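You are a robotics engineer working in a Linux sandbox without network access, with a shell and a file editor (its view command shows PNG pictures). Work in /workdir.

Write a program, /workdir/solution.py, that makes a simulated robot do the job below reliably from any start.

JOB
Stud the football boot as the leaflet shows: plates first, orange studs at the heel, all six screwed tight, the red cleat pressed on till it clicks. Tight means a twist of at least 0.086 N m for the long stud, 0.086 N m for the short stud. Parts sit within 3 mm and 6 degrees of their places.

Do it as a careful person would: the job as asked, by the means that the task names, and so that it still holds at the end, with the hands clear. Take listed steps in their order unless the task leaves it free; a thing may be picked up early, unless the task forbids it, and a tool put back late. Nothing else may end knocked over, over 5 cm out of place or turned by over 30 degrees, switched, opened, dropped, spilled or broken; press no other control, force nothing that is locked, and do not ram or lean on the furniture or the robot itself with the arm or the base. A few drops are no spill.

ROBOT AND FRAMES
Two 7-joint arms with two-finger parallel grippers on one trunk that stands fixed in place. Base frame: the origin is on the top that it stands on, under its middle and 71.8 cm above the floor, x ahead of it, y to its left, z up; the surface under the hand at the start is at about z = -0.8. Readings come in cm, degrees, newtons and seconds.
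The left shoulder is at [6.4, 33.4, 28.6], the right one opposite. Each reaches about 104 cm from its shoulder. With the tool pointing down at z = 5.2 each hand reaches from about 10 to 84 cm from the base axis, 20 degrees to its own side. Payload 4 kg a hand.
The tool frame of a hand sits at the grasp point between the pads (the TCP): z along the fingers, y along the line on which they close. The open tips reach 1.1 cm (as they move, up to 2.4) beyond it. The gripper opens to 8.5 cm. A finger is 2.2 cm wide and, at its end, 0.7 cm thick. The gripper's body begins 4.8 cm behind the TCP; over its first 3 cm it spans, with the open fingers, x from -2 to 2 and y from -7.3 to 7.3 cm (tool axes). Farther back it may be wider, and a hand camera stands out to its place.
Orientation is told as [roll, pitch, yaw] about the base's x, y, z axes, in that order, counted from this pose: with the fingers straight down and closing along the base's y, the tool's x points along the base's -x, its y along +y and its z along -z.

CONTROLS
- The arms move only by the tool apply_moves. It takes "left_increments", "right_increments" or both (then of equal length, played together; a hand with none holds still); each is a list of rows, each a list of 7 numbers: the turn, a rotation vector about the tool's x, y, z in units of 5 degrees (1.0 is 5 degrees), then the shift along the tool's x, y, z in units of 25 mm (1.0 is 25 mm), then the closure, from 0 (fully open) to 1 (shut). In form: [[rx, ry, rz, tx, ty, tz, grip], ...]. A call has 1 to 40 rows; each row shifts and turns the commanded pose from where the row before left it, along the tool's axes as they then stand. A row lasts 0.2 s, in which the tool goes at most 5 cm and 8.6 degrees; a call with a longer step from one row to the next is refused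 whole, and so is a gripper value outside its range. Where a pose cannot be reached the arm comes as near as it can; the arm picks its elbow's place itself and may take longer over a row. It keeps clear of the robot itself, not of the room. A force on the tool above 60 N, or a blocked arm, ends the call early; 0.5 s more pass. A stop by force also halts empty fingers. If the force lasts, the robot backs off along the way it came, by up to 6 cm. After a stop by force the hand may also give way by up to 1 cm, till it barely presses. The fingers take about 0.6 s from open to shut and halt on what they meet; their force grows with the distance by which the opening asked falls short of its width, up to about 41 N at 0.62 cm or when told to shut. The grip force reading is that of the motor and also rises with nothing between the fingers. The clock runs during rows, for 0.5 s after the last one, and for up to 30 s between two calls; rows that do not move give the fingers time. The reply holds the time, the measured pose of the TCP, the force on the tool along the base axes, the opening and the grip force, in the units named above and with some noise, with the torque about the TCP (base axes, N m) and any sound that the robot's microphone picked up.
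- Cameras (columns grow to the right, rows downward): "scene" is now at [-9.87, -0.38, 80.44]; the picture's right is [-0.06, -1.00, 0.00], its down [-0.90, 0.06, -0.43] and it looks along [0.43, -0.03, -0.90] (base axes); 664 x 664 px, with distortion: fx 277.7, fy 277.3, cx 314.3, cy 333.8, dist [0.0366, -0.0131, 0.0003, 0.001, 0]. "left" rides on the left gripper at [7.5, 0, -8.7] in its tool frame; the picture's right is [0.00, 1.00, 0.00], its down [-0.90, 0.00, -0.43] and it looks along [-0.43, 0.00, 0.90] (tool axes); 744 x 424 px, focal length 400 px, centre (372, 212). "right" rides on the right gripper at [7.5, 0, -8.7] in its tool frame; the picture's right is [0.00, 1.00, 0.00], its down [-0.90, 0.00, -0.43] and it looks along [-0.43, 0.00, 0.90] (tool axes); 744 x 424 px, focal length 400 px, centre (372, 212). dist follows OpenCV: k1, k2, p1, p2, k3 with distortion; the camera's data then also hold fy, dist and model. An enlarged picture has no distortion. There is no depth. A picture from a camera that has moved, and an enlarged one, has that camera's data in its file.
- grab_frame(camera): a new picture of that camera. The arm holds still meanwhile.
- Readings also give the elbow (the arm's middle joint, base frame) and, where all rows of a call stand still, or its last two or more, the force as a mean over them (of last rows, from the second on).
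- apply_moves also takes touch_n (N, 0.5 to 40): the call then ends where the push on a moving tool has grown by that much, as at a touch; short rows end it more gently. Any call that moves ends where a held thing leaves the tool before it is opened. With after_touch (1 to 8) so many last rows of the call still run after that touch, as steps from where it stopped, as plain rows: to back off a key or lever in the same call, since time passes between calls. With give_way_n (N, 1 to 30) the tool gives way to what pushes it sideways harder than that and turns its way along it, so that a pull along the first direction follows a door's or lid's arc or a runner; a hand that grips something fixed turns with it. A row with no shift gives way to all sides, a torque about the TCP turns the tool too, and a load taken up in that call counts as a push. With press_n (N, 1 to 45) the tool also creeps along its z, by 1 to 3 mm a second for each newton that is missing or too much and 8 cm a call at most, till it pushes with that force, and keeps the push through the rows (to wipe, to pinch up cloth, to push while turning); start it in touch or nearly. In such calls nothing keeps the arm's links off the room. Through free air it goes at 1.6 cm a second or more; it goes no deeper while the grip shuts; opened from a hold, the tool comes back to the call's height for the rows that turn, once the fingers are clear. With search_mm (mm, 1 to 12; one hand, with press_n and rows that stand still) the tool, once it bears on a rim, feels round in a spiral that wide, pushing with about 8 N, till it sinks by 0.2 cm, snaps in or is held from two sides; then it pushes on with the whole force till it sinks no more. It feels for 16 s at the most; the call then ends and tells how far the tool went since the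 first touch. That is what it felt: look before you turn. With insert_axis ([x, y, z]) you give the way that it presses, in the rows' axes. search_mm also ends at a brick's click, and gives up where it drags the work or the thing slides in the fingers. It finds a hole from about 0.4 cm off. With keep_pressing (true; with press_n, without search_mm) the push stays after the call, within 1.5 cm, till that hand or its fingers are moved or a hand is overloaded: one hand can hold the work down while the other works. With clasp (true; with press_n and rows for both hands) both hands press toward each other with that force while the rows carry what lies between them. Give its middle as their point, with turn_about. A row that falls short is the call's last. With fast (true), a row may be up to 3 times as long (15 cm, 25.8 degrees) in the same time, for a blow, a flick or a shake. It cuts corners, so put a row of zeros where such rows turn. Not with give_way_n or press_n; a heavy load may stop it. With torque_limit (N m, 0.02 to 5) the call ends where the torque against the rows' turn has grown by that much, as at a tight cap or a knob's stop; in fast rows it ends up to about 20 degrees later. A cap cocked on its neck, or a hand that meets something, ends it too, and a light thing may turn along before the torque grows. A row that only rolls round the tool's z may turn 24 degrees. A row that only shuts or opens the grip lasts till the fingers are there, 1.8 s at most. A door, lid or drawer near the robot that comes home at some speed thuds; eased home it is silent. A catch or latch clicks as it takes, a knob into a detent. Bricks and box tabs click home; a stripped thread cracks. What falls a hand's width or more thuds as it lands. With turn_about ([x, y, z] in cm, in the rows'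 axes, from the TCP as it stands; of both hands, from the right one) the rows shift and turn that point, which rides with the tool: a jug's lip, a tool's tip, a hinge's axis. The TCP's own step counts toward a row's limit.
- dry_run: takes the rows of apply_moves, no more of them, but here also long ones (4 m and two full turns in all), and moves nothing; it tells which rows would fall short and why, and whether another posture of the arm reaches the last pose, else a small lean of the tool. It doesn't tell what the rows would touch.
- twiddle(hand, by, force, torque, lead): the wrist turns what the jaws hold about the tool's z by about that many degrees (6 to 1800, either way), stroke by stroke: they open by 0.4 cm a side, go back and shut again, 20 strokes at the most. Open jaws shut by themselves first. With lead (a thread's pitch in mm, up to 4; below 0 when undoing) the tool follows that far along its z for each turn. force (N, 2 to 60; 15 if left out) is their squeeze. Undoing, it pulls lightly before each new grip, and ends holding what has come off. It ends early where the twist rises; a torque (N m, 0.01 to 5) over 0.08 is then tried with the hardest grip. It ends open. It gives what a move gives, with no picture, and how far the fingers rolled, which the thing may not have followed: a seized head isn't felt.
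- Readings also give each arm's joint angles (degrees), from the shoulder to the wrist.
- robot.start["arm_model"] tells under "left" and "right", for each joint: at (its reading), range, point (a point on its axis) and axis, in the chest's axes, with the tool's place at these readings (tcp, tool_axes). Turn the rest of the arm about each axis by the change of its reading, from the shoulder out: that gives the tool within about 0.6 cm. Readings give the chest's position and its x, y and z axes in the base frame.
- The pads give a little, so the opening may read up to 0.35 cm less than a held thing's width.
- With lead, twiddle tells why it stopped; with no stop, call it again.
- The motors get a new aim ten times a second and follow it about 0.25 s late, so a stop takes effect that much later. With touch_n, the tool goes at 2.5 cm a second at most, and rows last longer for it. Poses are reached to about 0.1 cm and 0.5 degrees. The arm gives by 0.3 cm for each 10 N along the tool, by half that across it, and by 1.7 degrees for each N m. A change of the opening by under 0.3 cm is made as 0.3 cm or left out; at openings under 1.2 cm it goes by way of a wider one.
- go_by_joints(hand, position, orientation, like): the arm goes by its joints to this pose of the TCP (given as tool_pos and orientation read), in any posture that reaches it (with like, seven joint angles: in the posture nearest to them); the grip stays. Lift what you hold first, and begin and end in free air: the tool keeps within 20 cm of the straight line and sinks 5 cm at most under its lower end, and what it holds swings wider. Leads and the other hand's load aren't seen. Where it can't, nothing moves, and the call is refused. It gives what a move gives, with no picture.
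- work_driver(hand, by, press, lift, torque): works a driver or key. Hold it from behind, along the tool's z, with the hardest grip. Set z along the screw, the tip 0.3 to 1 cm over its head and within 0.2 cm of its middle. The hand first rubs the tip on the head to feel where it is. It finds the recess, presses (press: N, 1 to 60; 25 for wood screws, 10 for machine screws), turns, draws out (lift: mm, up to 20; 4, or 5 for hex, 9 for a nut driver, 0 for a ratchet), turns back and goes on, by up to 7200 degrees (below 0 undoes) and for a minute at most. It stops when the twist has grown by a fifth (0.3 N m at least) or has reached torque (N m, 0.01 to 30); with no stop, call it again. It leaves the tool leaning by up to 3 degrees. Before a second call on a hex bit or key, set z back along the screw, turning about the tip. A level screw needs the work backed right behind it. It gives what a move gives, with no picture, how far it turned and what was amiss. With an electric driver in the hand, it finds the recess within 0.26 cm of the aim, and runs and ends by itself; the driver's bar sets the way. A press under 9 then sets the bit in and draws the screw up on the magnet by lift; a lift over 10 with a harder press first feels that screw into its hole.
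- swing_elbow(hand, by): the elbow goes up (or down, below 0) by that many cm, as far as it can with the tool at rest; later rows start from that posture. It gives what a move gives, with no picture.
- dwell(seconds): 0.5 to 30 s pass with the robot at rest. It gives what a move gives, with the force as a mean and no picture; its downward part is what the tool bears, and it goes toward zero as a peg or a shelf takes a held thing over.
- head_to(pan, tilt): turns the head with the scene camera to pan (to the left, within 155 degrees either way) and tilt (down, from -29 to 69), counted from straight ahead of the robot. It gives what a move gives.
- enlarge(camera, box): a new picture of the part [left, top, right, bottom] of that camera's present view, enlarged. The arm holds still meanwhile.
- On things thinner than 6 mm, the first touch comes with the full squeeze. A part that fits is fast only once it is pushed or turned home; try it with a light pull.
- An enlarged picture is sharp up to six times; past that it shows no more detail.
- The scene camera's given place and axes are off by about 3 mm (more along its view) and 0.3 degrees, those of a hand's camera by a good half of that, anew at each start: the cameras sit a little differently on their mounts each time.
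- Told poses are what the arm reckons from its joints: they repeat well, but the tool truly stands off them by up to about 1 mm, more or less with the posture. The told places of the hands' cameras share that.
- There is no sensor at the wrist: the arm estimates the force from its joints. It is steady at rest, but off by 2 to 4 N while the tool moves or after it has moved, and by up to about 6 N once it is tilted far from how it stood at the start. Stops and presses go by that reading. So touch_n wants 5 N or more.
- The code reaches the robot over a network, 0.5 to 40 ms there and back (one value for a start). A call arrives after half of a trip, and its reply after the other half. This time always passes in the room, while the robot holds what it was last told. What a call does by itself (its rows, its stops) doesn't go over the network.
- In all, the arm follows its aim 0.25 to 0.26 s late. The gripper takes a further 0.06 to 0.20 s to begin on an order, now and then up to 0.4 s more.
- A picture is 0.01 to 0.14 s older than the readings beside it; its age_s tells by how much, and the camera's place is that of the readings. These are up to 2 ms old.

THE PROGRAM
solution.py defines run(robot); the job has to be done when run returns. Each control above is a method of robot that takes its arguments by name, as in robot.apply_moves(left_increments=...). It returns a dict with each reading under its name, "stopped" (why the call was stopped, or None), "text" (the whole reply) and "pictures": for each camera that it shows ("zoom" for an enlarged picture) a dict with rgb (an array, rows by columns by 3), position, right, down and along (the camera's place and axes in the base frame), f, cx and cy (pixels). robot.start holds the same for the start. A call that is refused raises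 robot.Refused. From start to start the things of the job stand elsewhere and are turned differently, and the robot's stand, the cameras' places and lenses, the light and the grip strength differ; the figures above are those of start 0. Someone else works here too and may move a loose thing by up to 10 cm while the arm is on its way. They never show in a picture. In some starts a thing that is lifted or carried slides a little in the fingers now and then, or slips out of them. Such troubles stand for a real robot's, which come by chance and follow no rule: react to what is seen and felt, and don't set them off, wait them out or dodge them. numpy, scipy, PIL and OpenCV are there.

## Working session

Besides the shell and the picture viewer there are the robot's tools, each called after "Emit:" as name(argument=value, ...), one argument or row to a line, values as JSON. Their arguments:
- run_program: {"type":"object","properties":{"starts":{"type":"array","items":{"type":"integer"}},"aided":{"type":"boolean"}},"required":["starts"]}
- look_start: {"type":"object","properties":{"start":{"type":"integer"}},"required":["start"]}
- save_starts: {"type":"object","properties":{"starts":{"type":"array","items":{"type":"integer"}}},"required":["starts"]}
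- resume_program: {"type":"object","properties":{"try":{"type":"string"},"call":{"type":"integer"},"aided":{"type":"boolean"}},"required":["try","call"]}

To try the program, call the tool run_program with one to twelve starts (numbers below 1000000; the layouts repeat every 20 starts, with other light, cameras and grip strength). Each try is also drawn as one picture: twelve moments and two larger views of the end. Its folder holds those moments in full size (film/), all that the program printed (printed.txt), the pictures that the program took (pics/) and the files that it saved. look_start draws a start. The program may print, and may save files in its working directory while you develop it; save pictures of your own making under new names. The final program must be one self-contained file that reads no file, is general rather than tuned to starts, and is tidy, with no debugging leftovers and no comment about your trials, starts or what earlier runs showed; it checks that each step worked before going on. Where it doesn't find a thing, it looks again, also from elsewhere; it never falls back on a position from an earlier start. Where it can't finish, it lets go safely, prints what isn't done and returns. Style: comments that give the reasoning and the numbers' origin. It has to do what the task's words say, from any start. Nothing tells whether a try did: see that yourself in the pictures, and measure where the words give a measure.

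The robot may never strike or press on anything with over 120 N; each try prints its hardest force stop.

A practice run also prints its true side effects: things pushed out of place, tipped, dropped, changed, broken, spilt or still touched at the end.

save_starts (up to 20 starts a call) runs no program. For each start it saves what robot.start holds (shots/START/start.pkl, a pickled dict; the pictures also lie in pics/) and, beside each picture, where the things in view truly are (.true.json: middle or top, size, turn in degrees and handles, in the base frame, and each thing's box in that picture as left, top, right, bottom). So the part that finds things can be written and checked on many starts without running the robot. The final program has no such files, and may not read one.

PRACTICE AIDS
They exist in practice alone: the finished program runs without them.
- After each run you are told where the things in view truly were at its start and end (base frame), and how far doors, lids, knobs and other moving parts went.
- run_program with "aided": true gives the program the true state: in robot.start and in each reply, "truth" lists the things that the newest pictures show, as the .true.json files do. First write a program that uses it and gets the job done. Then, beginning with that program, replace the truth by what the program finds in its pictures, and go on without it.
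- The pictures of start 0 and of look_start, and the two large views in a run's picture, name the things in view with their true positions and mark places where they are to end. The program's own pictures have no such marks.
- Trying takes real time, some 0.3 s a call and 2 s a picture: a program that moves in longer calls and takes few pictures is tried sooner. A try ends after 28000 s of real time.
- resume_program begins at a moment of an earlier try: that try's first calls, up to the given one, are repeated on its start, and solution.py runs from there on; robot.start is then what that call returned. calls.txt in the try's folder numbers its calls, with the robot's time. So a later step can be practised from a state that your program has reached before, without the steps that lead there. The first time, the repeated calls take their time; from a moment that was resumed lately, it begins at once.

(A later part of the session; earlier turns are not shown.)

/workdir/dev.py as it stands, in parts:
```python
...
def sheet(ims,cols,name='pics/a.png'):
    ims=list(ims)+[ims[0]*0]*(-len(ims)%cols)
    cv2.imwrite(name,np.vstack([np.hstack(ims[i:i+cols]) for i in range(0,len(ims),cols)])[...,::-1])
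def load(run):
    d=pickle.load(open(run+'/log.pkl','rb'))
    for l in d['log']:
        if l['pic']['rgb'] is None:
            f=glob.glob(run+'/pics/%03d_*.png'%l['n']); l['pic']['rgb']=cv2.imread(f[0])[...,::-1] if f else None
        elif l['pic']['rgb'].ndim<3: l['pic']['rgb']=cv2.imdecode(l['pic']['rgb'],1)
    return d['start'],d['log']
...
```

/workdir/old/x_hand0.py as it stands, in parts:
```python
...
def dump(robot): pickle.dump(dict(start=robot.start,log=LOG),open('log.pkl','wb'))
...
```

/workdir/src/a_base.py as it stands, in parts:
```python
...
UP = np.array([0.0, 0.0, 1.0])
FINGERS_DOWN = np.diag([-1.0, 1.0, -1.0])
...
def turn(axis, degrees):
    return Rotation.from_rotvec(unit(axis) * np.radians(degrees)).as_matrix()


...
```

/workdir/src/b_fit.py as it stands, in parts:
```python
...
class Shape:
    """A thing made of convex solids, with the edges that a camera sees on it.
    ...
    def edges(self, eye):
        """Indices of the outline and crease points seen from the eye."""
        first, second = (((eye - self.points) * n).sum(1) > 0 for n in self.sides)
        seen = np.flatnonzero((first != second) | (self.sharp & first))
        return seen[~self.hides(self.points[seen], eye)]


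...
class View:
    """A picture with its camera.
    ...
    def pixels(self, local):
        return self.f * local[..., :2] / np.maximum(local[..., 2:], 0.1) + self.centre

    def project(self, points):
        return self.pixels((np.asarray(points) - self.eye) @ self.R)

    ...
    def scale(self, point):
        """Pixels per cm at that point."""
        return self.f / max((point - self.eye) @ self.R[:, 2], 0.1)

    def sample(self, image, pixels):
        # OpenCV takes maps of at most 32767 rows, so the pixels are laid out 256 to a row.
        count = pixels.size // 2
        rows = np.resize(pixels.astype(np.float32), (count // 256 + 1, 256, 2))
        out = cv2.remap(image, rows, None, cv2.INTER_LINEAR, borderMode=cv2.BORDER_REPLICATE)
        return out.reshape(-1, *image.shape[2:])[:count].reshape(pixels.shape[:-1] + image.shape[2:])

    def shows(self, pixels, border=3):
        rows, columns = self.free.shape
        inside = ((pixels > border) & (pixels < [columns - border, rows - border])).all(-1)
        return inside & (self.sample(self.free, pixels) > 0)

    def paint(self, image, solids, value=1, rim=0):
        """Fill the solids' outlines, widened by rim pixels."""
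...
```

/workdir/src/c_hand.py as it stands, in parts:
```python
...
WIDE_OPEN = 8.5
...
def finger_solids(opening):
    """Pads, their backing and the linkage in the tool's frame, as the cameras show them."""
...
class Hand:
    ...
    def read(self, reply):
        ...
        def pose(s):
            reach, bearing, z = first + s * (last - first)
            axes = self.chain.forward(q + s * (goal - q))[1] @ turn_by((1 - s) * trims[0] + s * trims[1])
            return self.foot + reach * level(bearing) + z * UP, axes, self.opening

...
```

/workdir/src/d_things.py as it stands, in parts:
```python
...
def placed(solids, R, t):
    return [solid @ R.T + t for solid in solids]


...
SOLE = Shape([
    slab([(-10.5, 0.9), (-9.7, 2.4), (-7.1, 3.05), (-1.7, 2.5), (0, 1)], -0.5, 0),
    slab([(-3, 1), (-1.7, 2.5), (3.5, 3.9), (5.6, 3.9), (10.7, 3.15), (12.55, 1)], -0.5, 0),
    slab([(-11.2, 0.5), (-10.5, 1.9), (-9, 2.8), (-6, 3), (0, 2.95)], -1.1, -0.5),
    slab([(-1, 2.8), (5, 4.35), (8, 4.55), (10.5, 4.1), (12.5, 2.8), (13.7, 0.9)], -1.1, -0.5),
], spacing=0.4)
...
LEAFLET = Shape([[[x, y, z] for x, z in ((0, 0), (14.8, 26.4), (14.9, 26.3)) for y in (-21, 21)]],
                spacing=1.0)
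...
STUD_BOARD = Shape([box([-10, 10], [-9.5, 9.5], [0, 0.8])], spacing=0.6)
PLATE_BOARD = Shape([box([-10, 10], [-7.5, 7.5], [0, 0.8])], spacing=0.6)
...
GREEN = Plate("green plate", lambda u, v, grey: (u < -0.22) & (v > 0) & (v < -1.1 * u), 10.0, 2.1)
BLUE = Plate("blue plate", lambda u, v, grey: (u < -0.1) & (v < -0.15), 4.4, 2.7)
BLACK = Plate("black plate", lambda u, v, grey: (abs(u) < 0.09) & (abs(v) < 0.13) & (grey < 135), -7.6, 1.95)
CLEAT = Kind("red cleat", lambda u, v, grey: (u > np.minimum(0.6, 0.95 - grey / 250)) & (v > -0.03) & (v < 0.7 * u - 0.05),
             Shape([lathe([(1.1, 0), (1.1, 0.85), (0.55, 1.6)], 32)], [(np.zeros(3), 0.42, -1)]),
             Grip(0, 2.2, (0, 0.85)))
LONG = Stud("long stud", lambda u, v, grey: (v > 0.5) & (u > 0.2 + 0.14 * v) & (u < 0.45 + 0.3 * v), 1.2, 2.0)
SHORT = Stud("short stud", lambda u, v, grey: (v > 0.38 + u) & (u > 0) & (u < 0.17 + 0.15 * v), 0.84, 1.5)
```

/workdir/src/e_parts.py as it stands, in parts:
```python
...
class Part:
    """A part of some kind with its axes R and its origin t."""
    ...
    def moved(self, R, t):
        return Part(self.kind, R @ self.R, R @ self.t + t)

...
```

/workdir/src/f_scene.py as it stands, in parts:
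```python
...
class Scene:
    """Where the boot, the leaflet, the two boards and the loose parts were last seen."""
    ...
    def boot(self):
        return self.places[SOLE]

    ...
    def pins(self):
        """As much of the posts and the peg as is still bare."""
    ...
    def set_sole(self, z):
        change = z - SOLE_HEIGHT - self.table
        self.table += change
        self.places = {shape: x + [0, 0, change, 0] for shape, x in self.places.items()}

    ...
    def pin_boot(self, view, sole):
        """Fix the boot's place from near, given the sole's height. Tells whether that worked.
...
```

```bash
cd /workdir && cat src/g_plan.py src/h_spanner.py src/x_log.py; cat build.sh st.py nt.sh tr.sh pv.py sub.py
```

```text
# ---------------------------------------------------------------- planning grasps

# The head's pole with its foot, and the feet of the arms.
ROBOT_BODY = [box([-8, 8], [-5, 5], [0, 16]), box([-14, 3], [-4, 4], [0, 90])] \
    + [lathe([(6.5, 0), (6.5, 36)], 8) + [6.4, y, 0] for y in (-33.4, 33.4)]
FOREARM = 7.0   # its radius, with some room


class Obstacles:
    """What a hand has to keep clear of. It may come close to the floors, on which the parts lie."""

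    def __init__(self, scene):
        self.table = scene.table
        boards = [placed([shape.solids[0] * [1.01, 1.01, 1]], *scene.pose(shape))[0]
                  for shape in (STUD_BOARD, PLATE_BOARD) if shape in scene.places]
        boot = placed(BOOT_BODY + [solid for part in scene.fitted() for solid in part.solids]
                      + [bounds(pin) for pin in scene.pins()], *scene.pose(SOLE))
        things = [bounds(solid) if len(solid) > 40 else solid for solid in boot]
        if LEAFLET in scene.places:
            things += placed([LEAFLET_BODY], *scene.pose(LEAFLET))
        parts = [lathe([(kind.radius + 0.2, -0.5), (kind.radius + 0.2, kind.height - 0.3)], 8) + spot
                 for kind, spot in scene.loose]
        self.floors, self.large, parts = ([planes_of(solid) for solid in solids]
                                          for solids in (boards, things + ROBOT_BODY, parts))
        self.things = self.large + parts

    def room(self, p, R, opening, lifts=(0,)):
        """The hand's least distance from the floors and from the things, at the pose and above it."""
        points = hand_points(opening) @ R.T + p
        floor = min([points[:, 2].min() - self.table] + [distance([planes], points).min() for planes in self.floors])
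        room = np.inf
        for lift in lifts:
            if min(floor + 0.1, room) > 0:
                room = min(room, distance(self.things, points + lift * UP).min())
        return floor, room

    def posture(self, hand, p, R):
        """The posture for a pose, if the arm can come straight down to it with its forearm clear."""
        q = hand.chain.posture(p, R)
        if hand.chain.lifted(q, p, R, CRUISE) is None:
            return None
        joints = hand.chain.forward(q)[2]
        return q if distance(self.things, np.linspace(joints[3], joints[5], 10)).min() > FOREARM else None

    def in_sight(self, spot, eye):
        line = spot + np.outer(np.arange(3, 30, 0.5), unit(eye - spot))
        return distance(self.large, line).min() > 1.2


def bounds(solid):
    return box(*zip(solid.min(0), solid.max(0)))


WAY_DOWN = (0, 2, 4, 7, 10, 14, 19)     # heights at which a hand's way down to a pose is checked
# Leaning so that the camera goes low, the hand meets the table at 47 degrees; the other way at 69.
LEAN_LIMITS = (-40, 60)


class Hold:
    """A way to hold a part: the tool's pose in its frame, before any spin about the part's axis.

    The fingers lean by `lean` about the closing line, and the band that they press lies `offset`
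    beside the pads' middle. In a direct hold, which puts the part on the boot, their tips end
    0.1 cm above the band's foot. In any other they reach `depth` past its middle, and the part is
    set down first, turned to `rest`: 0 for standing, or +-90 for lying where the hand cannot
    lean far enough to stand it up.
    """

    def __init__(self, kind, grip, lean, offset, depth=None):
        self.grip, self.lean, self.direct = grip, lean, depth is None
        self.R = turn(UP, grip.spin) @ leaning(lean)
        self.t = np.mean(grip.band) * UP + self.R @ [offset, 0, (depth or 0) - TIP]
        fingers = np.vstack(placed(finger_solids(grip.width), self.R, self.t))
        if self.direct:
            self.t[2] += grip.band[0] + 0.1 - fingers[:, 2].min()
            self.worth = 20 - abs(lean) / 10 - grip.spin / 90
            return
        band = box(np.linspace(-0.33, 0.33, 5), [0], np.linspace(*grip.band, 9)) @ turn(UP, -grip.spin)
        x, _, z = ((band - self.t) @ self.R).T
        # The pads' faces end 0.08 cm short of the tips, in corners rounded by 0.32; 0.07 are left for errors.
        inside = np.hypot(np.maximum(abs(x) - 0.78, 0), np.maximum(z - TIP + 0.4, 0)) < 0.25
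        covered = inside.mean() * np.ptp(grip.band)
        self.worth = -np.inf
        for rest in kind.rests if covered > 0.25 else ():
            set_lean = np.clip(wrap(lean - rest), *LEAN_LIMITS)
            tipping = abs(wrap(lean - rest - set_lean)) / kind.rights_itself
            up = (leaning(set_lean) @ self.R.T)[2]
            drop = max((kind.shape.corners @ up).min() - (fingers @ up).min() + 0.04, 0)
            worth = ((0 if rest else 8) + 8 * min(covered, 0.55) - 5 * tipping - 5 * drop
                     - abs(set_lean) / 60 - abs(offset))
            if tipping <= 1 and drop < 0.45 and worth > self.worth:
                self.worth, self.rest, self.set_lean, self.drop = worth, rest, set_lean, drop


@functools.lru_cache(maxsize=None)
def holds_of(kind):
    """The usable holds, best first. A leaning pad holds with its lower corner."""
    holds = [Hold(kind, grip, lean, np.clip(lean / 40, -0.5, 0.5))
             for grip in kind.grips for lean in range(-30, 31, 10)]
    holds += [Hold(kind, grip, lean, offset, depth) for grip in kind.grips for lean in range(-180, 180, 10)
              for offset in (0, -0.4, 0.4, -0.7, 0.7) for depth in (0.65, 0.45, 0.3, 0.15)]
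    return sorted((hold for hold in holds if hold.worth > -np.inf), key=lambda hold: -hold.worth)


class Grasp:
    """A hold on a part as it lies, spun about the part's axis, with the jaws `play` wider than the part.

    release is the tool's pose for putting the part down again, at first where it lay.
    """

    def __init__(self, part, hold, spin, play):
        self.part, self.hold, self.hand = part, hold, None
        self.width, self.opening = hold.grip.width, hold.grip.width + play
        frame = part.R
        if not isinstance(part.kind, Plate):
            # Count the spin from a level closing line, which meets a lying stud's flats squarely.
            y = unit(np.cross(UP, frame[:, 2])) if 1 < part.tilt < 179 else frame[:, 1]
            frame = np.c_[np.cross(y, frame[:, 2]), y, frame[:, 2]]
        self.frame = frame @ turn(UP, spin)
        self.release = self.p, self.R = part.t + self.frame @ hold.t, self.frame @ hold.R


def plan_grasp(obstacles, part, hands, liking=lambda hand, grasp: 0):
    """The best grasp that one of the hands (the first preferred) can get at, or None."""
    best, most = None, -np.inf
    spins = (0, 180) if isinstance(part.kind, Plate) else range(0, 360, 15)
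    postures = {}
    for hold in holds_of(part.kind):
        if hold.worth <= most:
            break
        for spin, play in itertools.product(spins, (1.0, 0.55)):
            grasp = Grasp(part, hold, spin, play)
            lean = np.degrees(np.arccos(np.clip(-grasp.R[2, 2], -1, 1)))
            worth = hold.worth - lean / 60 - 2 * abs(grasp.R[2, 1]) - 3 * (1 - play)
            if lean > 62 or abs(grasp.R[2, 1]) > 0.6 or worth <= most:
                continue
            floor, room = obstacles.room(grasp.p, grasp.R, grasp.opening, WAY_DOWN)
            if floor < (-0.1 if hold.direct and part.tilt < 1 else 0) or room < 0.1:
                continue
            worth -= 15 * max(0.08 - floor, 0) + max(2 - room, 0) + 8 * max(0.5 - room, 0)
            # The farther hand has to work close by the other arm.
            for hand, mark in zip(hands, (0, 6)):
                if worth - mark <= most:
                    continue
                key = hand.name, hold.grip, hold.lean, spin
                if key not in postures:
                    postures[key] = obstacles.posture(hand, grasp.p, grasp.R)
                if postures[key] is not None:
                    total = worth - mark - strain(hand, postures[key]) + liking(hand, grasp)
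                    if total > most:
                        best, most, grasp.hand, grasp.worth = grasp, total, hand, total
    return best


def strain(hand, q):
    """A mark against postures near the joints' limits, or with the elbow or wrist turned aside."""
    return max(12 - hand.chain.slack(q), 0) / 4 + abs(q[2]) / 30 + abs(q[4]) / 150 + abs(q[6]) / 400 + 2 * (q[5] < 0)


def plan_set_down(scene, obstacles, grasp, hands):
    """The tool's pose that sets the held part down where it can be taken better, or None.

    The places on offer are the stud board and, as second choice, the bare table along the boot.
    """
    hand, hold, kind = grasp.hand, grasp.hold, grasp.part.kind
    spots = scene.on_boot(box([-6, -2, 2, 6], [-13, 13], [-SOLE_HEIGHT]))
    if STUD_BOARD in scene.places:
        spots = np.vstack([spots, *placed([grid(STUD_BOARD.corners.max(0) * UP, 6, 3)], *scene.pose(STUD_BOARD))])
    space = np.minimum(distance(obstacles.things, spots + UP), 6)
    options = []
    for spot, free in zip(spots, space):
        for heading in range(0, 360, 20) if free > kind.radius + 1.2 else ():
            R = turn(UP, heading) @ leaning(hold.set_lean)
            part = Part(kind, R @ hold.R.T, np.zeros(3))
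            lowest = min(np.vstack(part.solids), key=lambda corner: corner[2])
            p = spot + part.R @ hold.t - at_height(part.middle, lowest[2] - hold.drop)
            floor, room = obstacles.room(p, R, grasp.width + 1.5, WAY_DOWN)
            q = obstacles.posture(hand, p, R) if floor > -0.05 and room > 0.7 else None
            if q is not None:
                resting = Part(kind, turn(UP, heading) @ leaning(hold.lean - hold.rest) @ hold.R.T, np.zeros(3))
                resting = resting.shifted(spot - at_height(resting.middle, np.vstack(resting.solids)[:, 2].min()))
                worth = min(room, 3) + min(free, 4) / 2 - strain(hand, q) + 3 * (spot[2] - scene.table)
                options.append((worth, p, R, resting))
    best, most = None, -np.inf
    options.sort(key=lambda option: -option[0])
    for worth, p, R, resting in options[:30:5] if hold.rest else options[:3]:
        then = plan_grasp(obstacles, resting, sorted(hands, key=lambda hand: hand.reach(resting.t)))
        if then and worth + then.worth > most:
            best, most = (p, R), worth + then.worth
    return best


# ---------------------------------------------------------------- screwing

class Spanner:
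    """A hand at work on a stud that stands on its post.

    While the collar stands higher than the plate's rib, the wrist makes long strokes above the
    rib; after that, short ones beside it. The torque reading is too coarse to tell 0.086 N m,
    so the jaws serve as a slipping clutch. Squeezing with 19 N they are forced apart by the
    collar's corners at 0.15 N m, with 41 N at 0.37; so at 26 N that takes about 0.2 N m, well
    over what is asked and well under what the thread bears. It shows in their opening.
    """

    LOOSE = 2.35        # the collar measures 1.8 cm over its corners
    SQUEEZE = 26.0
    FORCED = 0.065      # the opening reads in steps of up to 0.05 cm; from flats to corners it grows by 0.14
    ASIDE = 0.3         # beside the rib, the pads' middle stays this far outside the post

    def __init__(self, hand, scene, site):
        self.hand, self.site = hand, site
        _, self.width, (_, self.collar) = site.kind.grips[0]
        self.post = scene.on_boot(site.at)
        outward = self.post - scene.on_boot(site.at * [1, 0, 1])
        self.beside = hand.easy_yaw(self.post, heading_of(outward))
        self.outward = np.sign(level(self.beside) @ outward)
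        self.middle = self.yaw = hand.easy_yaw(self.post)
        self.tips, self.aside, self.shut = 3.0, 0.0, self.width - 0.45
        # How far the open fingers can swing before a pad's corner comes within 0.2 cm of the rib.
        corner = np.array([1.1 - self.ASIDE, self.LOOSE / 2 + 0.7])
        share = (site.plate.half - 0.4 - 0.2) / np.linalg.norm(corner)
        self.swing = 67.5 if share > 1 else np.degrees(np.arcsin(share) - np.arctan2(*corner))

    def pose(self, yaw, tips):
        return self.post + self.aside * self.outward * level(yaw) + (tips + TIP) * UP, down(yaw)

    def roll(self, by, lead=0.0):
        """Turn about the post; rows that do not shift may turn faster."""
        count = int(abs(by) / (7.9 if self.aside else 11.3)) + 1
        poses = [(*self.pose(self.yaw + angle, self.tips + lead * angle / 360), self.hand.opening)
                 for angle in by * np.r_[np.arange(1, count + 1) / count, 1]]
        self.yaw, self.tips = self.yaw + by, self.tips + lead * by / 360
        if self.hand.play(poses):
            raise Trouble(f"turning the {self.site.name} was stopped")

    def shift(self, tips, aside):
        self.tips, self.aside = tips, aside
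        self.hand.trim()
        self.hand.move(*self.pose(self.yaw, tips), step=0.4)

    def take_hold(self):
        """Go back with open jaws and grip anew. Gives the degrees that this stroke may turn."""
        hand, to_go = self.hand, self.site.to_go
        over_rib = RIB_HEIGHT - PLATE_THICKNESS + 0.06 + min(to_go, 0.06)
        # With less than 0.25 cm of the collar between them, the tips slip off.
        if to_go + self.collar - over_rib > 0.25:
            self.shift(over_rib, 0.0)
            middle, swing = self.middle, 135
        else:
            if not self.aside:
                self.roll(self.beside - self.yaw)
            self.shift(to_go + 0.2, self.ASIDE)
            middle, swing = self.beside, self.swing
        self.roll(middle + swing - self.yaw)
        hand.set_jaws(self.shut)
        if not hand.holds(self.width):
            raise Trouble(f"the {self.site.name} is not between the fingers")
        return 2 * swing

    def stroke(self, forced):
        """One stroke, which ends early if the opening grows by `forced`. Gives the openings read."""
        hand, site = self.hand, self.site
        span = self.take_hold()
        # From two thirds of a turn before the seat on, read the opening every 11 degrees.
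        near = forced < self.FORCED or (site.to_go / PITCH - 2 / 3) * 360 < span
        steps, gaps = round(span / 11.3) if near else 1, [hand.gap]
        while len(gaps) <= steps and not self.is_forced(gaps, forced):
            site.turned += span / steps
            self.roll(-span / steps, PITCH * (site.to_go > 0))
            gaps.append(hand.gap)
        note("stroke", round(site.turned), gaps, hand.squeeze, hand.p - self.pose(self.yaw, self.tips)[0], hand.force, hand.robot.near(self.post + UP))  #DEV
        # A pull along the closing line means that the post is off the jaws' middle; the arm gives 0.015 cm a newton.
        pull = hand.force @ hand.R[:, 1]
        if abs(pull) > 6:
            self.post = self.post + 0.015 * pull * hand.R[:, 1]
        # The squeeze grows by 41 N over 0.62 cm.
        self.shut -= 0.5 * (self.SQUEEZE - hand.squeeze) * 0.62 / 41
        hand.set_jaws(self.LOOSE)
        return gaps

    def is_forced(self, gaps, forced):
        return gaps[-1] - min(gaps) > forced and gaps[-1] > self.width

    def tighten(self):
        forced = self.FORCED
        try:
            while self.site.turned < 1.6 * 360 * THREAD / PITCH:
                gaps = self.stroke(forced)
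                if self.is_forced(gaps, forced):
                    return
                # Jaws that slid from the corners onto the flats begin the next stroke already a little parted.
                forced = self.FORCED / 2 if np.ptp(gaps) > self.FORCED else self.FORCED
            raise Trouble(f"the {self.site.name} turns without getting tight")
        finally:
            self.hand.set_jaws(self.LOOSE)
            self.hand.rise(3)


import pickle, time, traceback
np.set_printoptions(precision=2,suppress=True,linewidth=250)
LOG=[]; TAG=['']; NOTES=[]; CALLS=[]; NOW=[0,0]
def note(*a):
    NOTES.append('%d %.0fs '%tuple(NOW)+' '.join(str(round(float(x),2)) if isinstance(x,(float,np.floating)) else ' '.join(str(x).replace('np.float64','').replace('array','').split()) for x in a))
class Spy:
    """Records pictures with poses for offline work."""
    def __init__(s,robot): s._r=robot; s.start=robot.start; s.Refused=robot.Refused; s.last=robot.start; s.truth=robot.start.get('truth'); s.n=0
    def near(s,p):
        if not s.truth: return ''
        t=min(s.truth,key=lambda t:np.linalg.norm(t['centre']-p)); return '%s %s y%s t%s'%(t['name'][:5],t['centre'],t.get('yaw'),t.get('tilt'))
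    def __getattr__(s,name):
        f=getattr(s._r,name)
        def g(**kw):
            try: r=f(**kw)
            except s.Refused as e:
                note('REFUSED',name,e); raise
            s.n+=1
            if r.get('truth'): s.truth=r['truth']
            if name in('grab_frame','enlarge'):
                pic=dict(list(r['pictures'].values())[0]); pic['rgb']=cv2.imencode('.png',np.asarray(pic['rgb']))[1]
                LOG.append(dict(tag=TAG[0],n=s.n,cam=kw['camera'],pic=pic,truth=r.get('truth'),read={k:v for k,v in s.last.items() if k.startswith(('left','right','clock'))}))
                CALLS.append('%d %s %s %s'%(s.n,name,kw['camera'],TAG[0]))
            else:
                s.last=r; h=kw.get('hand') or ('left' if 'left_increments' in kw else 'right')
                extra=[l[:330] for l in r['text'].split('\n') if not l.startswith(('left_','right_','chest','head','clock')) and 'joints allow' not in l]
                extra=['touch' if "as much as was asked" in l else l for l in extra if 'stops so far' not in l]
                CALLS.append(' '.join(map(str,[s.n,r['clock'],name[:5],h[0],len(kw.get(h+'_increments',[])),{k:v for k,v in kw.items() if k.endswith(('_n','_mm'))} or '',r[h+'_tool_pos'],r[h+'_orientation'],'F',r[h+'_force'],'T',r[h+'_wrist_torque'][2],'g',r[h+'_finger_gap'],r[h+'_gripper_force'],'q',np.round(r[h+'_joint angles']).astype(int).tolist(),s.near(np.array(r[h+'_tool_pos'])-[0,0,2]),extra or ''])).replace(', ',','))
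                if [e for e in extra if e!='touch']: NOW[0]=s.n; note('TEXT',extra)
            NOW[:]=s.n,s.last['clock']
            return r
        return g
_run=run
STATES={}; STATE=None
SH=[SOLE,LEAFLET,STUD_BOARD,PLATE_BOARD]
def save_state(J):
    sc=J.scene
    STATES[J.robot.n]=pickle.dumps(dict(n=J.robot.n,hands=[{k:getattr(h,k) for k in('mount','white','aim_p','aim_R','opening','sole')} for h in J.hands],
      scene={k:getattr(sc,k) for k in('table','mount','white')},places={SH.index(k):v for k,v in sc.places.items()},
      sites=[{k:getattr(s,k) for k in('filled','clicked','done','turned')} for s in sc.sites]))
_prep=Job.prepare
def prep(J):
    if not STATE: return _prep(J)
    import base64
    d=pickle.loads(base64.b64decode(STATE)); J.robot.n=d['n']
    for h,v in zip(J.hands,d['hands']): vars(h).update(v)
    for h,v in zip(J.scene.sites,d['sites']): vars(h).update(v)
    vars(J.scene).update(d['scene']); J.scene.places={SH[k]:v for k,v in d['places'].items()}
Job.prepare=prep
def saving(f):
    def g(J,*a):
        save_state(J); note('STATE',f.__name__); return f(J,*a)
    return g
Job.fit=saving(Job.fit); Job.is_on=saving(Job.is_on)
def run(robot):
    robot=Spy(robot); t0=time.time()
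    try: _run(robot)
    except Exception: print('\n'.join(l for l in traceback.format_exc().split('\n') if '^^' not in l)[-450:])
    st={k:v for k,v in robot.start.items() if k!='pictures'}
    pickle.dump(dict(start=st,log=LOG),open('log.pkl','wb'))
    pickle.dump(STATES,open('states.pkl','wb'))
    open('notes.txt','w').write('\n'.join(NOTES)+'\n'); open('trace.txt','w').write('\n'.join(CALLS)+'\n')
    print('clock',robot.last['clock'],'real',round(time.time()-t0),'cpu',round(time.process_time()))
#!/bin/bash
# build.sh dev [extra python]  |  build.sh final
cd /workdir
if [ "$1" = final ]; then cat src/[a-w]_*.py | grep -v '#DEV$' > solution.py
else (cat src/[a-w]_*.py src/x_log.py; echo "STOP=-1; SKIP=()"; echo "$2") > solution.py; fi
python -c "exec(open('solution.py').read())" && wc -l solution.py
import sys,pickle,base64
print("STATE=%r"%base64.b64encode(pickle.load(open(sys.argv[1]+'/states.pkl','rb'))[int(sys.argv[2])]))
#!/bin/bash
# nt.sh run from to [width]: notes between call numbers
awk -v a=$2 -v b=$3 '$1>=a && $1<=b' runs/$1/notes.txt | grep -v " find \|loose\|head shift\|STATE\|row 1'\]" | cut -c1-${4:-240}
#!/bin/bash
awk -v a=$2 -v b=$3 '$1>=a && $1<=b' runs/$1/trace.txt | sed 's/apply //; s/; the commanded pose is now the measured one//; s/hand out of reach, approached as far as the arm can/OOR/' | cut -c1-${4:-240}
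# pv.py run cols scale n1 n2 ... : montage of logged pictures
import sys,pickle,cv2,numpy as np
d=pickle.load(open('runs/'+sys.argv[1]+'/log.pkl','rb'))['log']; cols=int(sys.argv[2]); sc=float(sys.argv[3])
ims=[]
for n in sys.argv[4:]:
    l=[l for l in d if l['n']==int(n)][0]; i=cv2.imdecode(l['pic']['rgb'],1)[...,::-1]
    i=cv2.resize(i,None,fx=sc,fy=sc,interpolation=cv2.INTER_AREA).copy(); cv2.putText(i,n+' '+l['tag'],(3,12),0,0.4,(0,255,255),1); ims.append(i)
H=max(i.shape[0] for i in ims);W=max(i.shape[1] for i in ims); m=np.zeros(((len(ims)+cols-1)//cols*H,cols*W,3),np.uint8)
for k,i in enumerate(ims): m[k//cols*H:k//cols*H+i.shape[0],k%cols*W:k%cols*W+i.shape[1]]=i
cv2.imwrite('pics/a.png',m); print(m.shape)
def sub(f,a,b):
    import glob
    f=glob.glob('/workdir/src/'+f+'_*.py')[0] if len(f)==1 else f
    s=open(f).read(); assert s.count(a)==1,(f,a,s.count(a)); open(f,'w').write(s.replace(a,b))
def cut(f,a,z,b):
    """replace from a up to (not including) z"""
    import glob
    f=glob.glob('/workdir/src/'+f+'_*.py')[0]
    s=open(f).read(); i=s.index(a); j=s.index(z,i+1) if z else len(s); open(f,'w').write(s[:i]+b+s[j:])
```

```bash
cd /workdir && cat dev.py; ls runs; nproc; free -g | head -2; ./nt.sh 019_start18 0 130 200 | head -60
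```

```text
import pickle,glob,sys,time
for f in sorted(glob.glob('/workdir/src/[a-w]_*.py')): exec(compile(open(f).read(),f,'exec'))
np.set_printoptions(precision=3,suppress=True,linewidth=200)
def overlay(view,shape,R,t,size=220,half=None,cam=None):
    Rc,eye=cam or (view.R,view.eye)
    Rl,tl=Rc.T@R,Rc.T@(t-eye)
    P=view.pixels(shape.points[shape.edges(-Rl.T@tl)]@Rl.T+tl)
    c=(P.min(0)+P.max(0))/2; h=half or (P.max(0)-P.min(0)).max()*0.7
    s=size/2/h
    M=np.array([[s,0,size/2-s*c[0]],[0,s,size/2-s*c[1]]])
    im=cv2.warpAffine(view.rgb,M,(size,size),flags=cv2.INTER_CUBIC)
    for p in P: cv2.circle(im,tuple(np.round(M@[*p,1]).astype(int).tolist()),0,(0,255,255),-1)
    return im
def sheet(ims,cols,name='pics/a.png'):
    ims=list(ims)+[ims[0]*0]*(-len(ims)%cols)
    cv2.imwrite(name,np.vstack([np.hstack(ims[i:i+cols]) for i in range(0,len(ims),cols)])[...,::-1])
def load(run):
    d=pickle.load(open(run+'/log.pkl','rb'))
    for l in d['log']:
        if l['pic']['rgb'] is None:
            f=glob.glob(run+'/pics/%03d_*.png'%l['n']); l['pic']['rgb']=cv2.imread(f[0])[...,::-1] if f else None
        elif l['pic']['rgb'].ndim<3: l['pic']['rgb']=cv2.imdecode(l['pic']['rgb'],1)
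    return d['start'],d['log']
def note(*a): print(*[round(float(x),3) if isinstance(x,(float,np.floating)) else str(x).replace('np.float64','') for x in a])
TAG=['']
002_start0
004_start0
005_start0
006_start0
007_start0
008_start0
009_start0
010_start0
011_start0
012_start0
013_start1
013_start11
013_start14
013_start18
013_start19
013_start5
014_start0
014_start1
014_start3
015_start0
015_start3
016_start0
016_start2
016_start3
017_start0
017_start3
018_start0
019_start0
019_start1
019_start11
019_start14
019_start18
019_start19
019_start3
019_start5
020_start18
021_start18
022_start18
2
               total        used        free      shared  buff/cache   available
Mem:               3           0           3           0           0           3
24 58s pin [ 26.29 8.18 14.32 269.33] [ 0.15 -0.37 0. -0.54] [ 0. -0. 0. -0.] 0.61
27 63s pin [ 26.35 7.9 14.32 270.05] [ 0.06 -0.28 0. 0.71] [ 0.01 0. 0. -0.02] 0.57
30 68s pin [ 26.44 8.25 14.32 270.16] [ 0.09 0.35 -0. 0.11] [-0. -0. -0. 0.01] 0.57
34 75s pin [ 26.23 7.93 14.32 270.43] [-0.21 -0.32 0. 0.28] [ 0.01 0.02 0. -0.01] 0.66
34 75s cal right [ 26.31 8.19 14.32 270.46 -0.08 -0.02 0.08 0.35 0.02 -0.18] [0.46 0.47 0.46 0.71]
48 107s pin [ 26.23 8.22 14.46 270.48] [-0.04 -0.47 0. 0.42] [ 0. 0. 0. -0.01] 0.71
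50 111s pin [ 26.36 8.21 14.46 270.43] [ 0.13 -0.01 0. -0.05] [-0. -0. 0. -0.06] 0.7
52 115s pin [ 26.37 8.29 14.46 270.2 ] [ 0.01 0.08 0. -0.24] [ 0.02 0.01 0. -0.09] 0.69
55 121s pin [ 26.36 8.25 14.46 270.39] [-0.01 -0.03 0. 0.19] [-0. -0. 0. -0.04] 0.71
55 121s cal left [ 26.3 8.26 14.46 270.48 -0.05 0.06 0.16 0.04 0.14 -0.12] [0.65 0.64 0.75 0.68]
55 121s head error [0.1 0.63 0. ] [185.17 183.36 176.45] [([208.21, 206.43, 201.57], dtype=float32), ([195.76, 197.05, 194.93], dtype=float32)]
55 121s SITE green plate
63 134s green plate [24.69 33.74 2.08] 0.0 0.86 0.89
63 134s grasp left [25.06 33.73 4.2 ] [-0.34 0.01 -0.94] [ 0.94 -0.03 -0.34] 16.01 3.6 {'lean': -20, 'direct': True, 't': ([-0. , -0.37, 2.68]), 'worth': 17.0} ((1.418349396144146), (1.972005311156816
67 142s near [24.69 33.73 2.1 ] [-0. -0.01 0.02] 0.64 0.93
73 150s closed [ 0.08 -0.03 0.01] 2.61
77 157s in hand [ 0. -0.01 -0.07] [26.36 -1.78 18.98] 0.74 0.96 2.61 green [26.4, -1.8, 18.9] y-90.0 t0
77 157s pin [ 26.11 8.18 14.46 272.75] [-0.2 -0.07 -0. 2.64] [-0.01 -0. -0. -0.01] 0.75
81 162s settled [ 0. -0.05 1.52]
83 170s touch [ 0.09 -0.02 -0.09] [-1.3 1.2 0.8]
89 177s pin [ 26.29 8.26 14.46 270.32] [ 0.18 0.09 0. -2.43] [ 0. 0. -0. 0.01] 0.87
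89 177s is on [-0.08 -0.05 0. ] 0.51 0.97 green [26.8, -1.8, 16.2] y-88.0 t0
89 177s SITE blue plate
98 192s blue plate [34.67 33.4 2.07] 0.0 0.71 0.93
98 192s grasp left [34.67 33.4 4.37] [-0. -0. -1.] [-0.03 -1. 0. ] 19.02 1.8 {'lean': 0, 'direct': True, 't': ([0. , 0. , 2.85]), 'worth': 20.0} ((1.7119354494250132), (2.861935458403699)) (([34.67, 3
102 201s near [34.66 33.39 2.05] [-0.01 -0. -0.02] 0.7 0.92
108 209s closed [0.02 0.02 0.04] 0.81
112 216s in hand [-0.01 0.03 0.01] [26.41 3.89 18.82] 0.89 0.89 0.81 blue [26.5, 3.9, 18.8] y-90.0 t0
112 216s pin [ 26.26 8.41 14.46 271.93] [-0.07 0.08 -0. 1.59] [ 0.01 -0.03 -0. -0.06] 0.66
114 218s settled [0. 0. 1.47]
118 230s touch [-0.02 -0.09 0.08] [ 0.4 -2.6 4. ]
124 240s pin [ 26.21 7.85 14.46 270.77] [-0.05 -0.56 0. -1.16] [ 0.02 0.02 0. -0.04] 0.41
124 240s is on [0.11 0.25 0. ] 0.45 0.86 blue [26.4, 3.9, 15.1] y-88.0 t0
124 240s SITE black plate
```

```bash
cd /workdir && python pv.py 019_start18 2 1.0 77 89 112 124
```

```text
(848, 1488, 3)
```

View /workdir/pics/a.png

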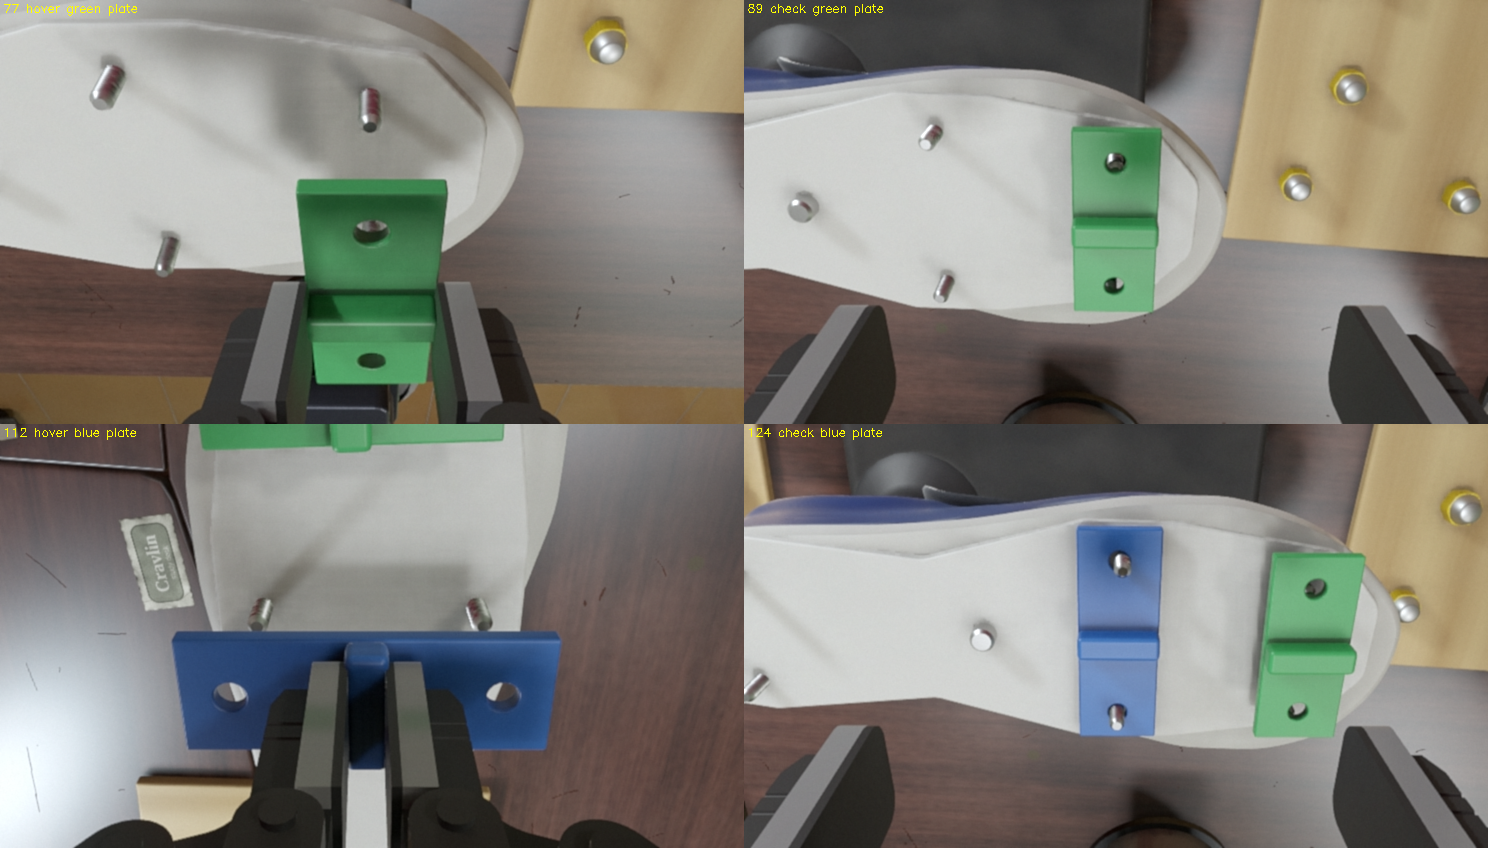

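```bash
cd /workdir && cat > t20.py <<'EOF'
# collects hover/check pictures with the state they were taken in
exec(open('dev.py').read())
import re
SH=[SOLE,LEAFLET,STUD_BOARD,PLATE_BOARD]
KINDS={k.name:k for k in (GREEN,BLUE,BLACK,CLEAT,LONG,SHORT)}
out=[]
for run in sys.argv[1:]:
    start,log=load('runs/'+run)
    states={n:pickle.loads(s) for n,s in pickle.load(open('runs/'+run+'/states.pkl','rb')).items()}
    notes=open('runs/'+run+'/notes.txt').read().split('\n')
    for l in log:
        if l['cam']=='scene' or not l['tag'].startswith(('hover','check')): continue
        pin=[x for x in notes if x.startswith('%d '%l['n']) and ' pin ' in x]
        if not pin: continue
        v=[np.array(g.split(),float) for g in re.findall(r'\[(.*?)\]',pin[0])]
        st=states[max(n for n in states if n<=l['n'])]
        held=[x for x in notes if x.startswith('%d '%l['n']) and ' in hand ' in x]
        h=None
        if held:
            g=re.findall(r'\[(.*?)\]',held[0]); h=[np.array(a.split(),float) for a in g[:2]]
        pic=dict(l['pic']); pic['rgb']=cv2.imencode('.png',pic['rgb'])[1]
        out.append(dict(run=run,n=l['n'],tag=l['tag'],cam=l['cam'],pic=pic,read=l['read'],truth=l['truth'],st=st,got=v[0],last=v[0]-v[1],held=h))
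pickle.dump(out,open('near.pkl','wb')); print(len(out))
print(out[0]['truth'][:3])
EOF
python t20.py 019_start{0,1,3,5,11,14,18,19}
```

```text
237
[{'name': 'football boot', 'centre': [24.5, 0.4, 7.2], 'size': [25.4, 12.0, 16.2], 'yaw': -93.0, 'tilt': 0, 'foot_top_z': [-0.8, 15.3]}, {'name': 'black stud plate', 'centre': [28.0, 19.7, 1.7], 'size': [2.6, 5.9, 1.1], 'yaw': -85.0, 'tilt': 0, 'foot_top_z': [1.2, 2.3]}, {'name': 'blue stud plate', 'centre': [24.4, -2.7, 18.6], 'size': [2.6, 7.4, 1.1], 'yaw': -93.0, 'tilt': 0, 'foot_top_z': [18.0, 19.1]}]
```

```bash
cd /workdir && cat > near.py <<'EOF'
exec(open('dev.py').read())
SH=[SOLE,LEAFLET,STUD_BOARD,PLATE_BOARD]
KINDS={k.name:k for k in (GREEN,BLUE,BLACK,CLEAT,LONG,SHORT)}
D=pickle.load(open('near.pkl','rb'))
def setup(d):
    i=['right','left'].index(d['cam']); h=d['st']['hands'][i]; r=d['read']; c=d['cam']
    pic=dict(d['pic']); pic['rgb']=cv2.imdecode(pic['rgb'],1)
    view=View(pic,h['mount'],h['white'])
    p=np.array(r[c+'_tool_pos']); R=Rotation.from_euler('xyz',r[c+'_orientation'],True).as_matrix()@FINGERS_DOWN; gap=r[c+'_finger_gap']
    back=1.3*(gap/WIDE_OPEN)**3*R[:,2]
    view.paint(view.free,placed(finger_solids(gap),R,p-back),0,0.1*view.scale(p))
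    sc=Scene(None); vars(sc).update(d['st']['scene']); sc.places={SH[k]:v for k,v in d['st']['places'].items()}
    for s,v in zip(sc.sites,d['st']['sites']): vars(s).update(v)
    sc.set_sole(h['sole']); sc.places[SOLE]=np.r_[d['last'][:2],h['sole'],d['last'][3]]
    kind=KINDS[d['tag'][6:]]
    site=[s for s in sc.sites if s.kind is kind and not s.done][0]
    whole=view.free.copy()
    if d['held']:
        Rp=turn(UP,sc.boot[3]); part=Part(kind,Rp,d['held'][1]-UP*kind.height/2)
        view.paint(view.free,part.solids,0,0.1*view.scale(part.t))
    else:
        part=site.part.moved(*sc.pose(SOLE))
        view.paint(view.free,part.solids,0,0.3*view.scale(part.t))
    return sc,view,site,part,whole,p,R,h
def draw(view,shape,R,t,im,col=(0,255,255)):
    Rl,tl=view.R.T@R,view.R.T@(t-view.eye)
    P=view.pixels(shape.points[shape.edges(-Rl.T@tl)]@Rl.T+tl)
    for p in P[view.shows(P)]: cv2.circle(im,tuple(np.round(p).astype(int).tolist()),0,col,-1)
def pick(run,n): return [d for d in D if d['run'].endswith('start%d'%run) and d['n']==n][0]
EOF
cat > t21.py <<'EOF'
exec(open('near.py').read())
ims=[]
for n in (77,112):
    d=pick(18,n); sc,view,site,part,whole,p,R,h=setup(d)
    im=view.rgb.copy()
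    sh=Shape(SOLE.solids[:2]+sc.pins(),spacing=0.05)
    draw(view,sh,*sc.pose(SOLE),im,(255,0,0))
    sc.pin_boot(view,h['sole'])
    draw(view,sh,*sc.pose(SOLE),im,(0,0,255))
    ims.append(cv2.resize(im,None,fx=1.6,fy=1.6,interpolation=cv2.INTER_CUBIC))
sheet(ims,1)
EOF
python t21.py
```

```text
pin [ 26.108   8.176  14.46  272.758] [-0.202 -0.074 -0.     2.648] [-0.007 -0.001 -0.     0.002] 0.755
pin [ 26.266   8.415  14.46  271.919] [-0.064  0.085 -0.     1.579] [ 0.002 -0.028 -0.    -0.073] 0.665
```

View /workdir/pics/a.png

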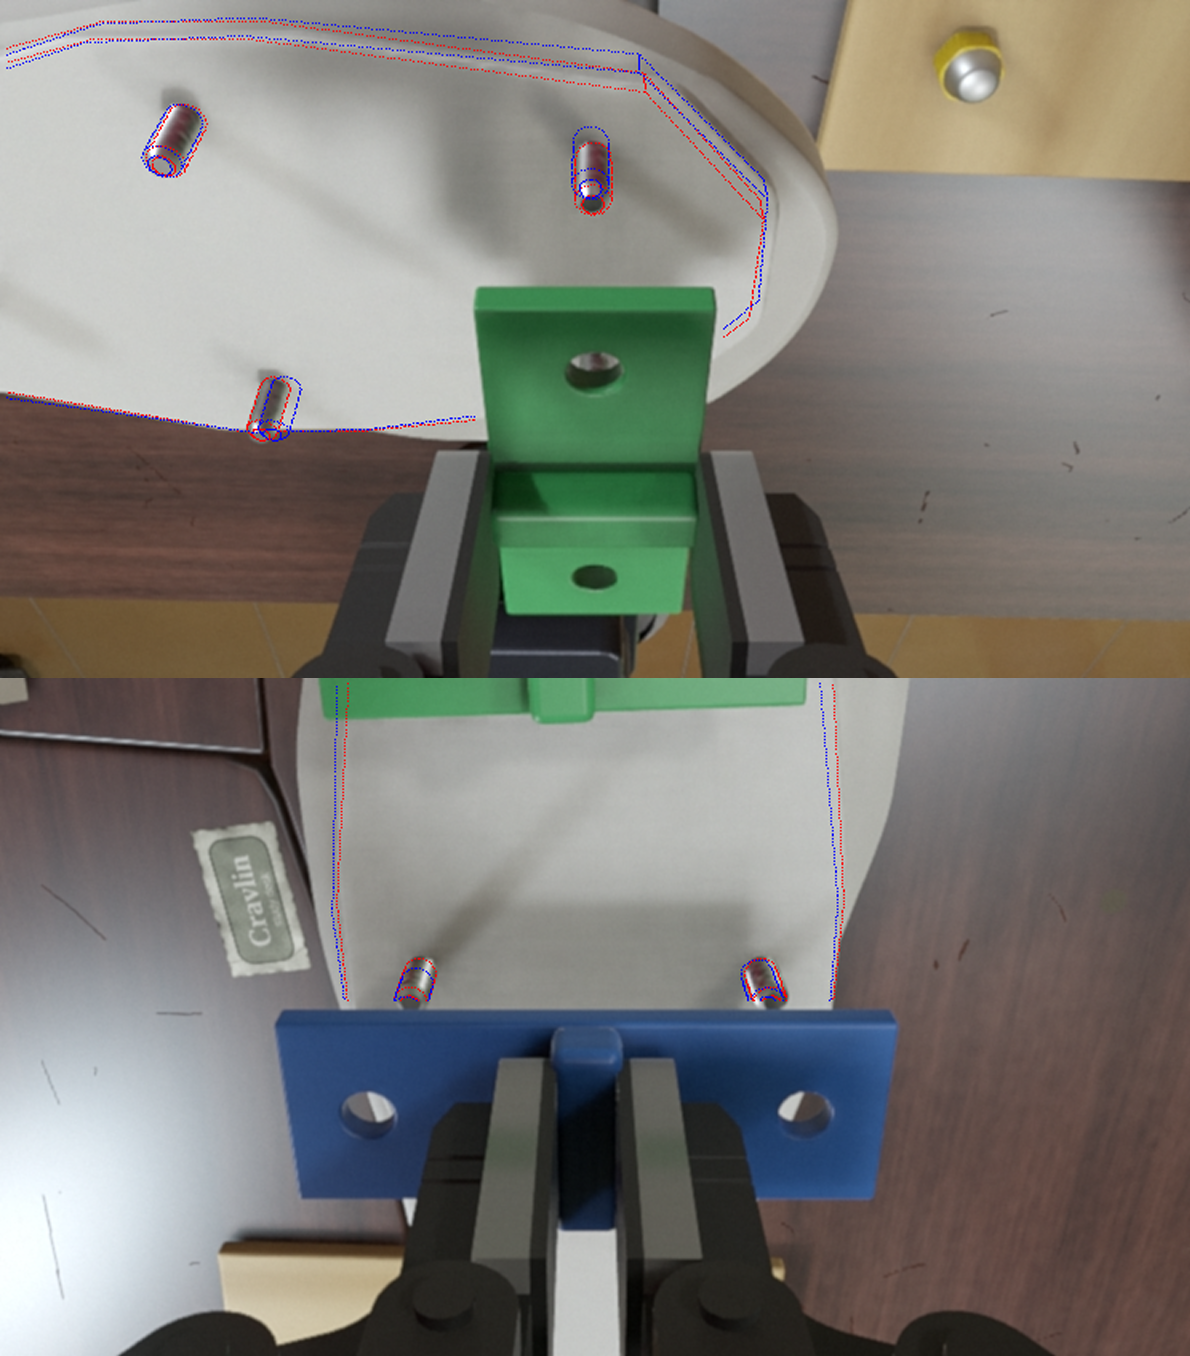

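```bash
cd /workdir && cat > t22.py <<'EOF'
exec(open('dev.py').read())
import re
S=50
xs=np.arange(-13,15,1/S); ys=np.arange(5.5,-5.5,-1/S)
G=np.stack([*np.meshgrid(xs,ys),np.zeros((len(ys),len(xs)))],-1)
acc=np.zeros(G.shape[:2]); cnt=acc.copy()+1e-6; col=np.zeros(G.shape)
cal=[]
for k in (0,1,3,5,11,14,18,19):
    run='019_start%d'%k
    start,log=load('runs/'+run)
    notes=open('runs/'+run+'/notes.txt').read().split('\n')
    for c in ('right','left'):
        x=np.array(re.findall(r'\[(.*?)\]',[n for n in notes if ' cal '+c in n][0])[0].split(),float)
        ls=[l for l in log if l['tag']=='cal' and l['cam']==c][-4:]
        cal.append(dict(run=k,cam=c,x=x,ls=[dict(l,pic=dict(l['pic'],rgb=cv2.imencode('.png',l['pic']['rgb'])[1])) for l in ls]))
        if k==18 and c=='right': continue
        for l in ls[:3]:
            view=View(l['pic'],x[4:]); r=l['read']
            p=np.array(r[c+'_tool_pos']); R=Rotation.from_euler('xyz',r[c+'_orientation'],True).as_matrix()@FINGERS_DOWN; gap=r[c+'_finger_gap']
            view.paint(view.free,placed(finger_solids(gap),R,p-1.3*R[:,2]),0,0.3*view.scale(p))
            px=view.project(G@turn(UP,x[3]).T+x[:3]); m=view.shows(px,8)
            im=view.sample(view.rgb.astype(np.float32),px); g=cv2.GaussianBlur(im.mean(2),(0,0),1.2)
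            e=np.hypot(cv2.Sobel(g,cv2.CV_32F,1,0),cv2.Sobel(g,cv2.CV_32F,0,1))/8
            acc+=m*e/(e+2); cnt+=m; col+=m[...,None]*im
pickle.dump(cal,open('cal.pkl','wb'))
a=np.clip(acc/cnt*380,0,255).astype(np.uint8); a=np.dstack([a]*3); b=(col/cnt[...,None]).astype(np.uint8)
np.save('soleedge.npy',acc/cnt)
for im in (a,b):
    for x in range(-12,15,2): cv2.putText(im,str(x),(int((x+13)*S),12),0,0.4,(255,255,0)); 
    for x in range(-12,15):
        for y in range(-5,6): cv2.circle(im,(int((x+13)*S),int((5.5-y)*S)),1,(255,0,0),-1)
sheet([a,b],1)
EOF
python t22.py
```

```text
(no output)
```

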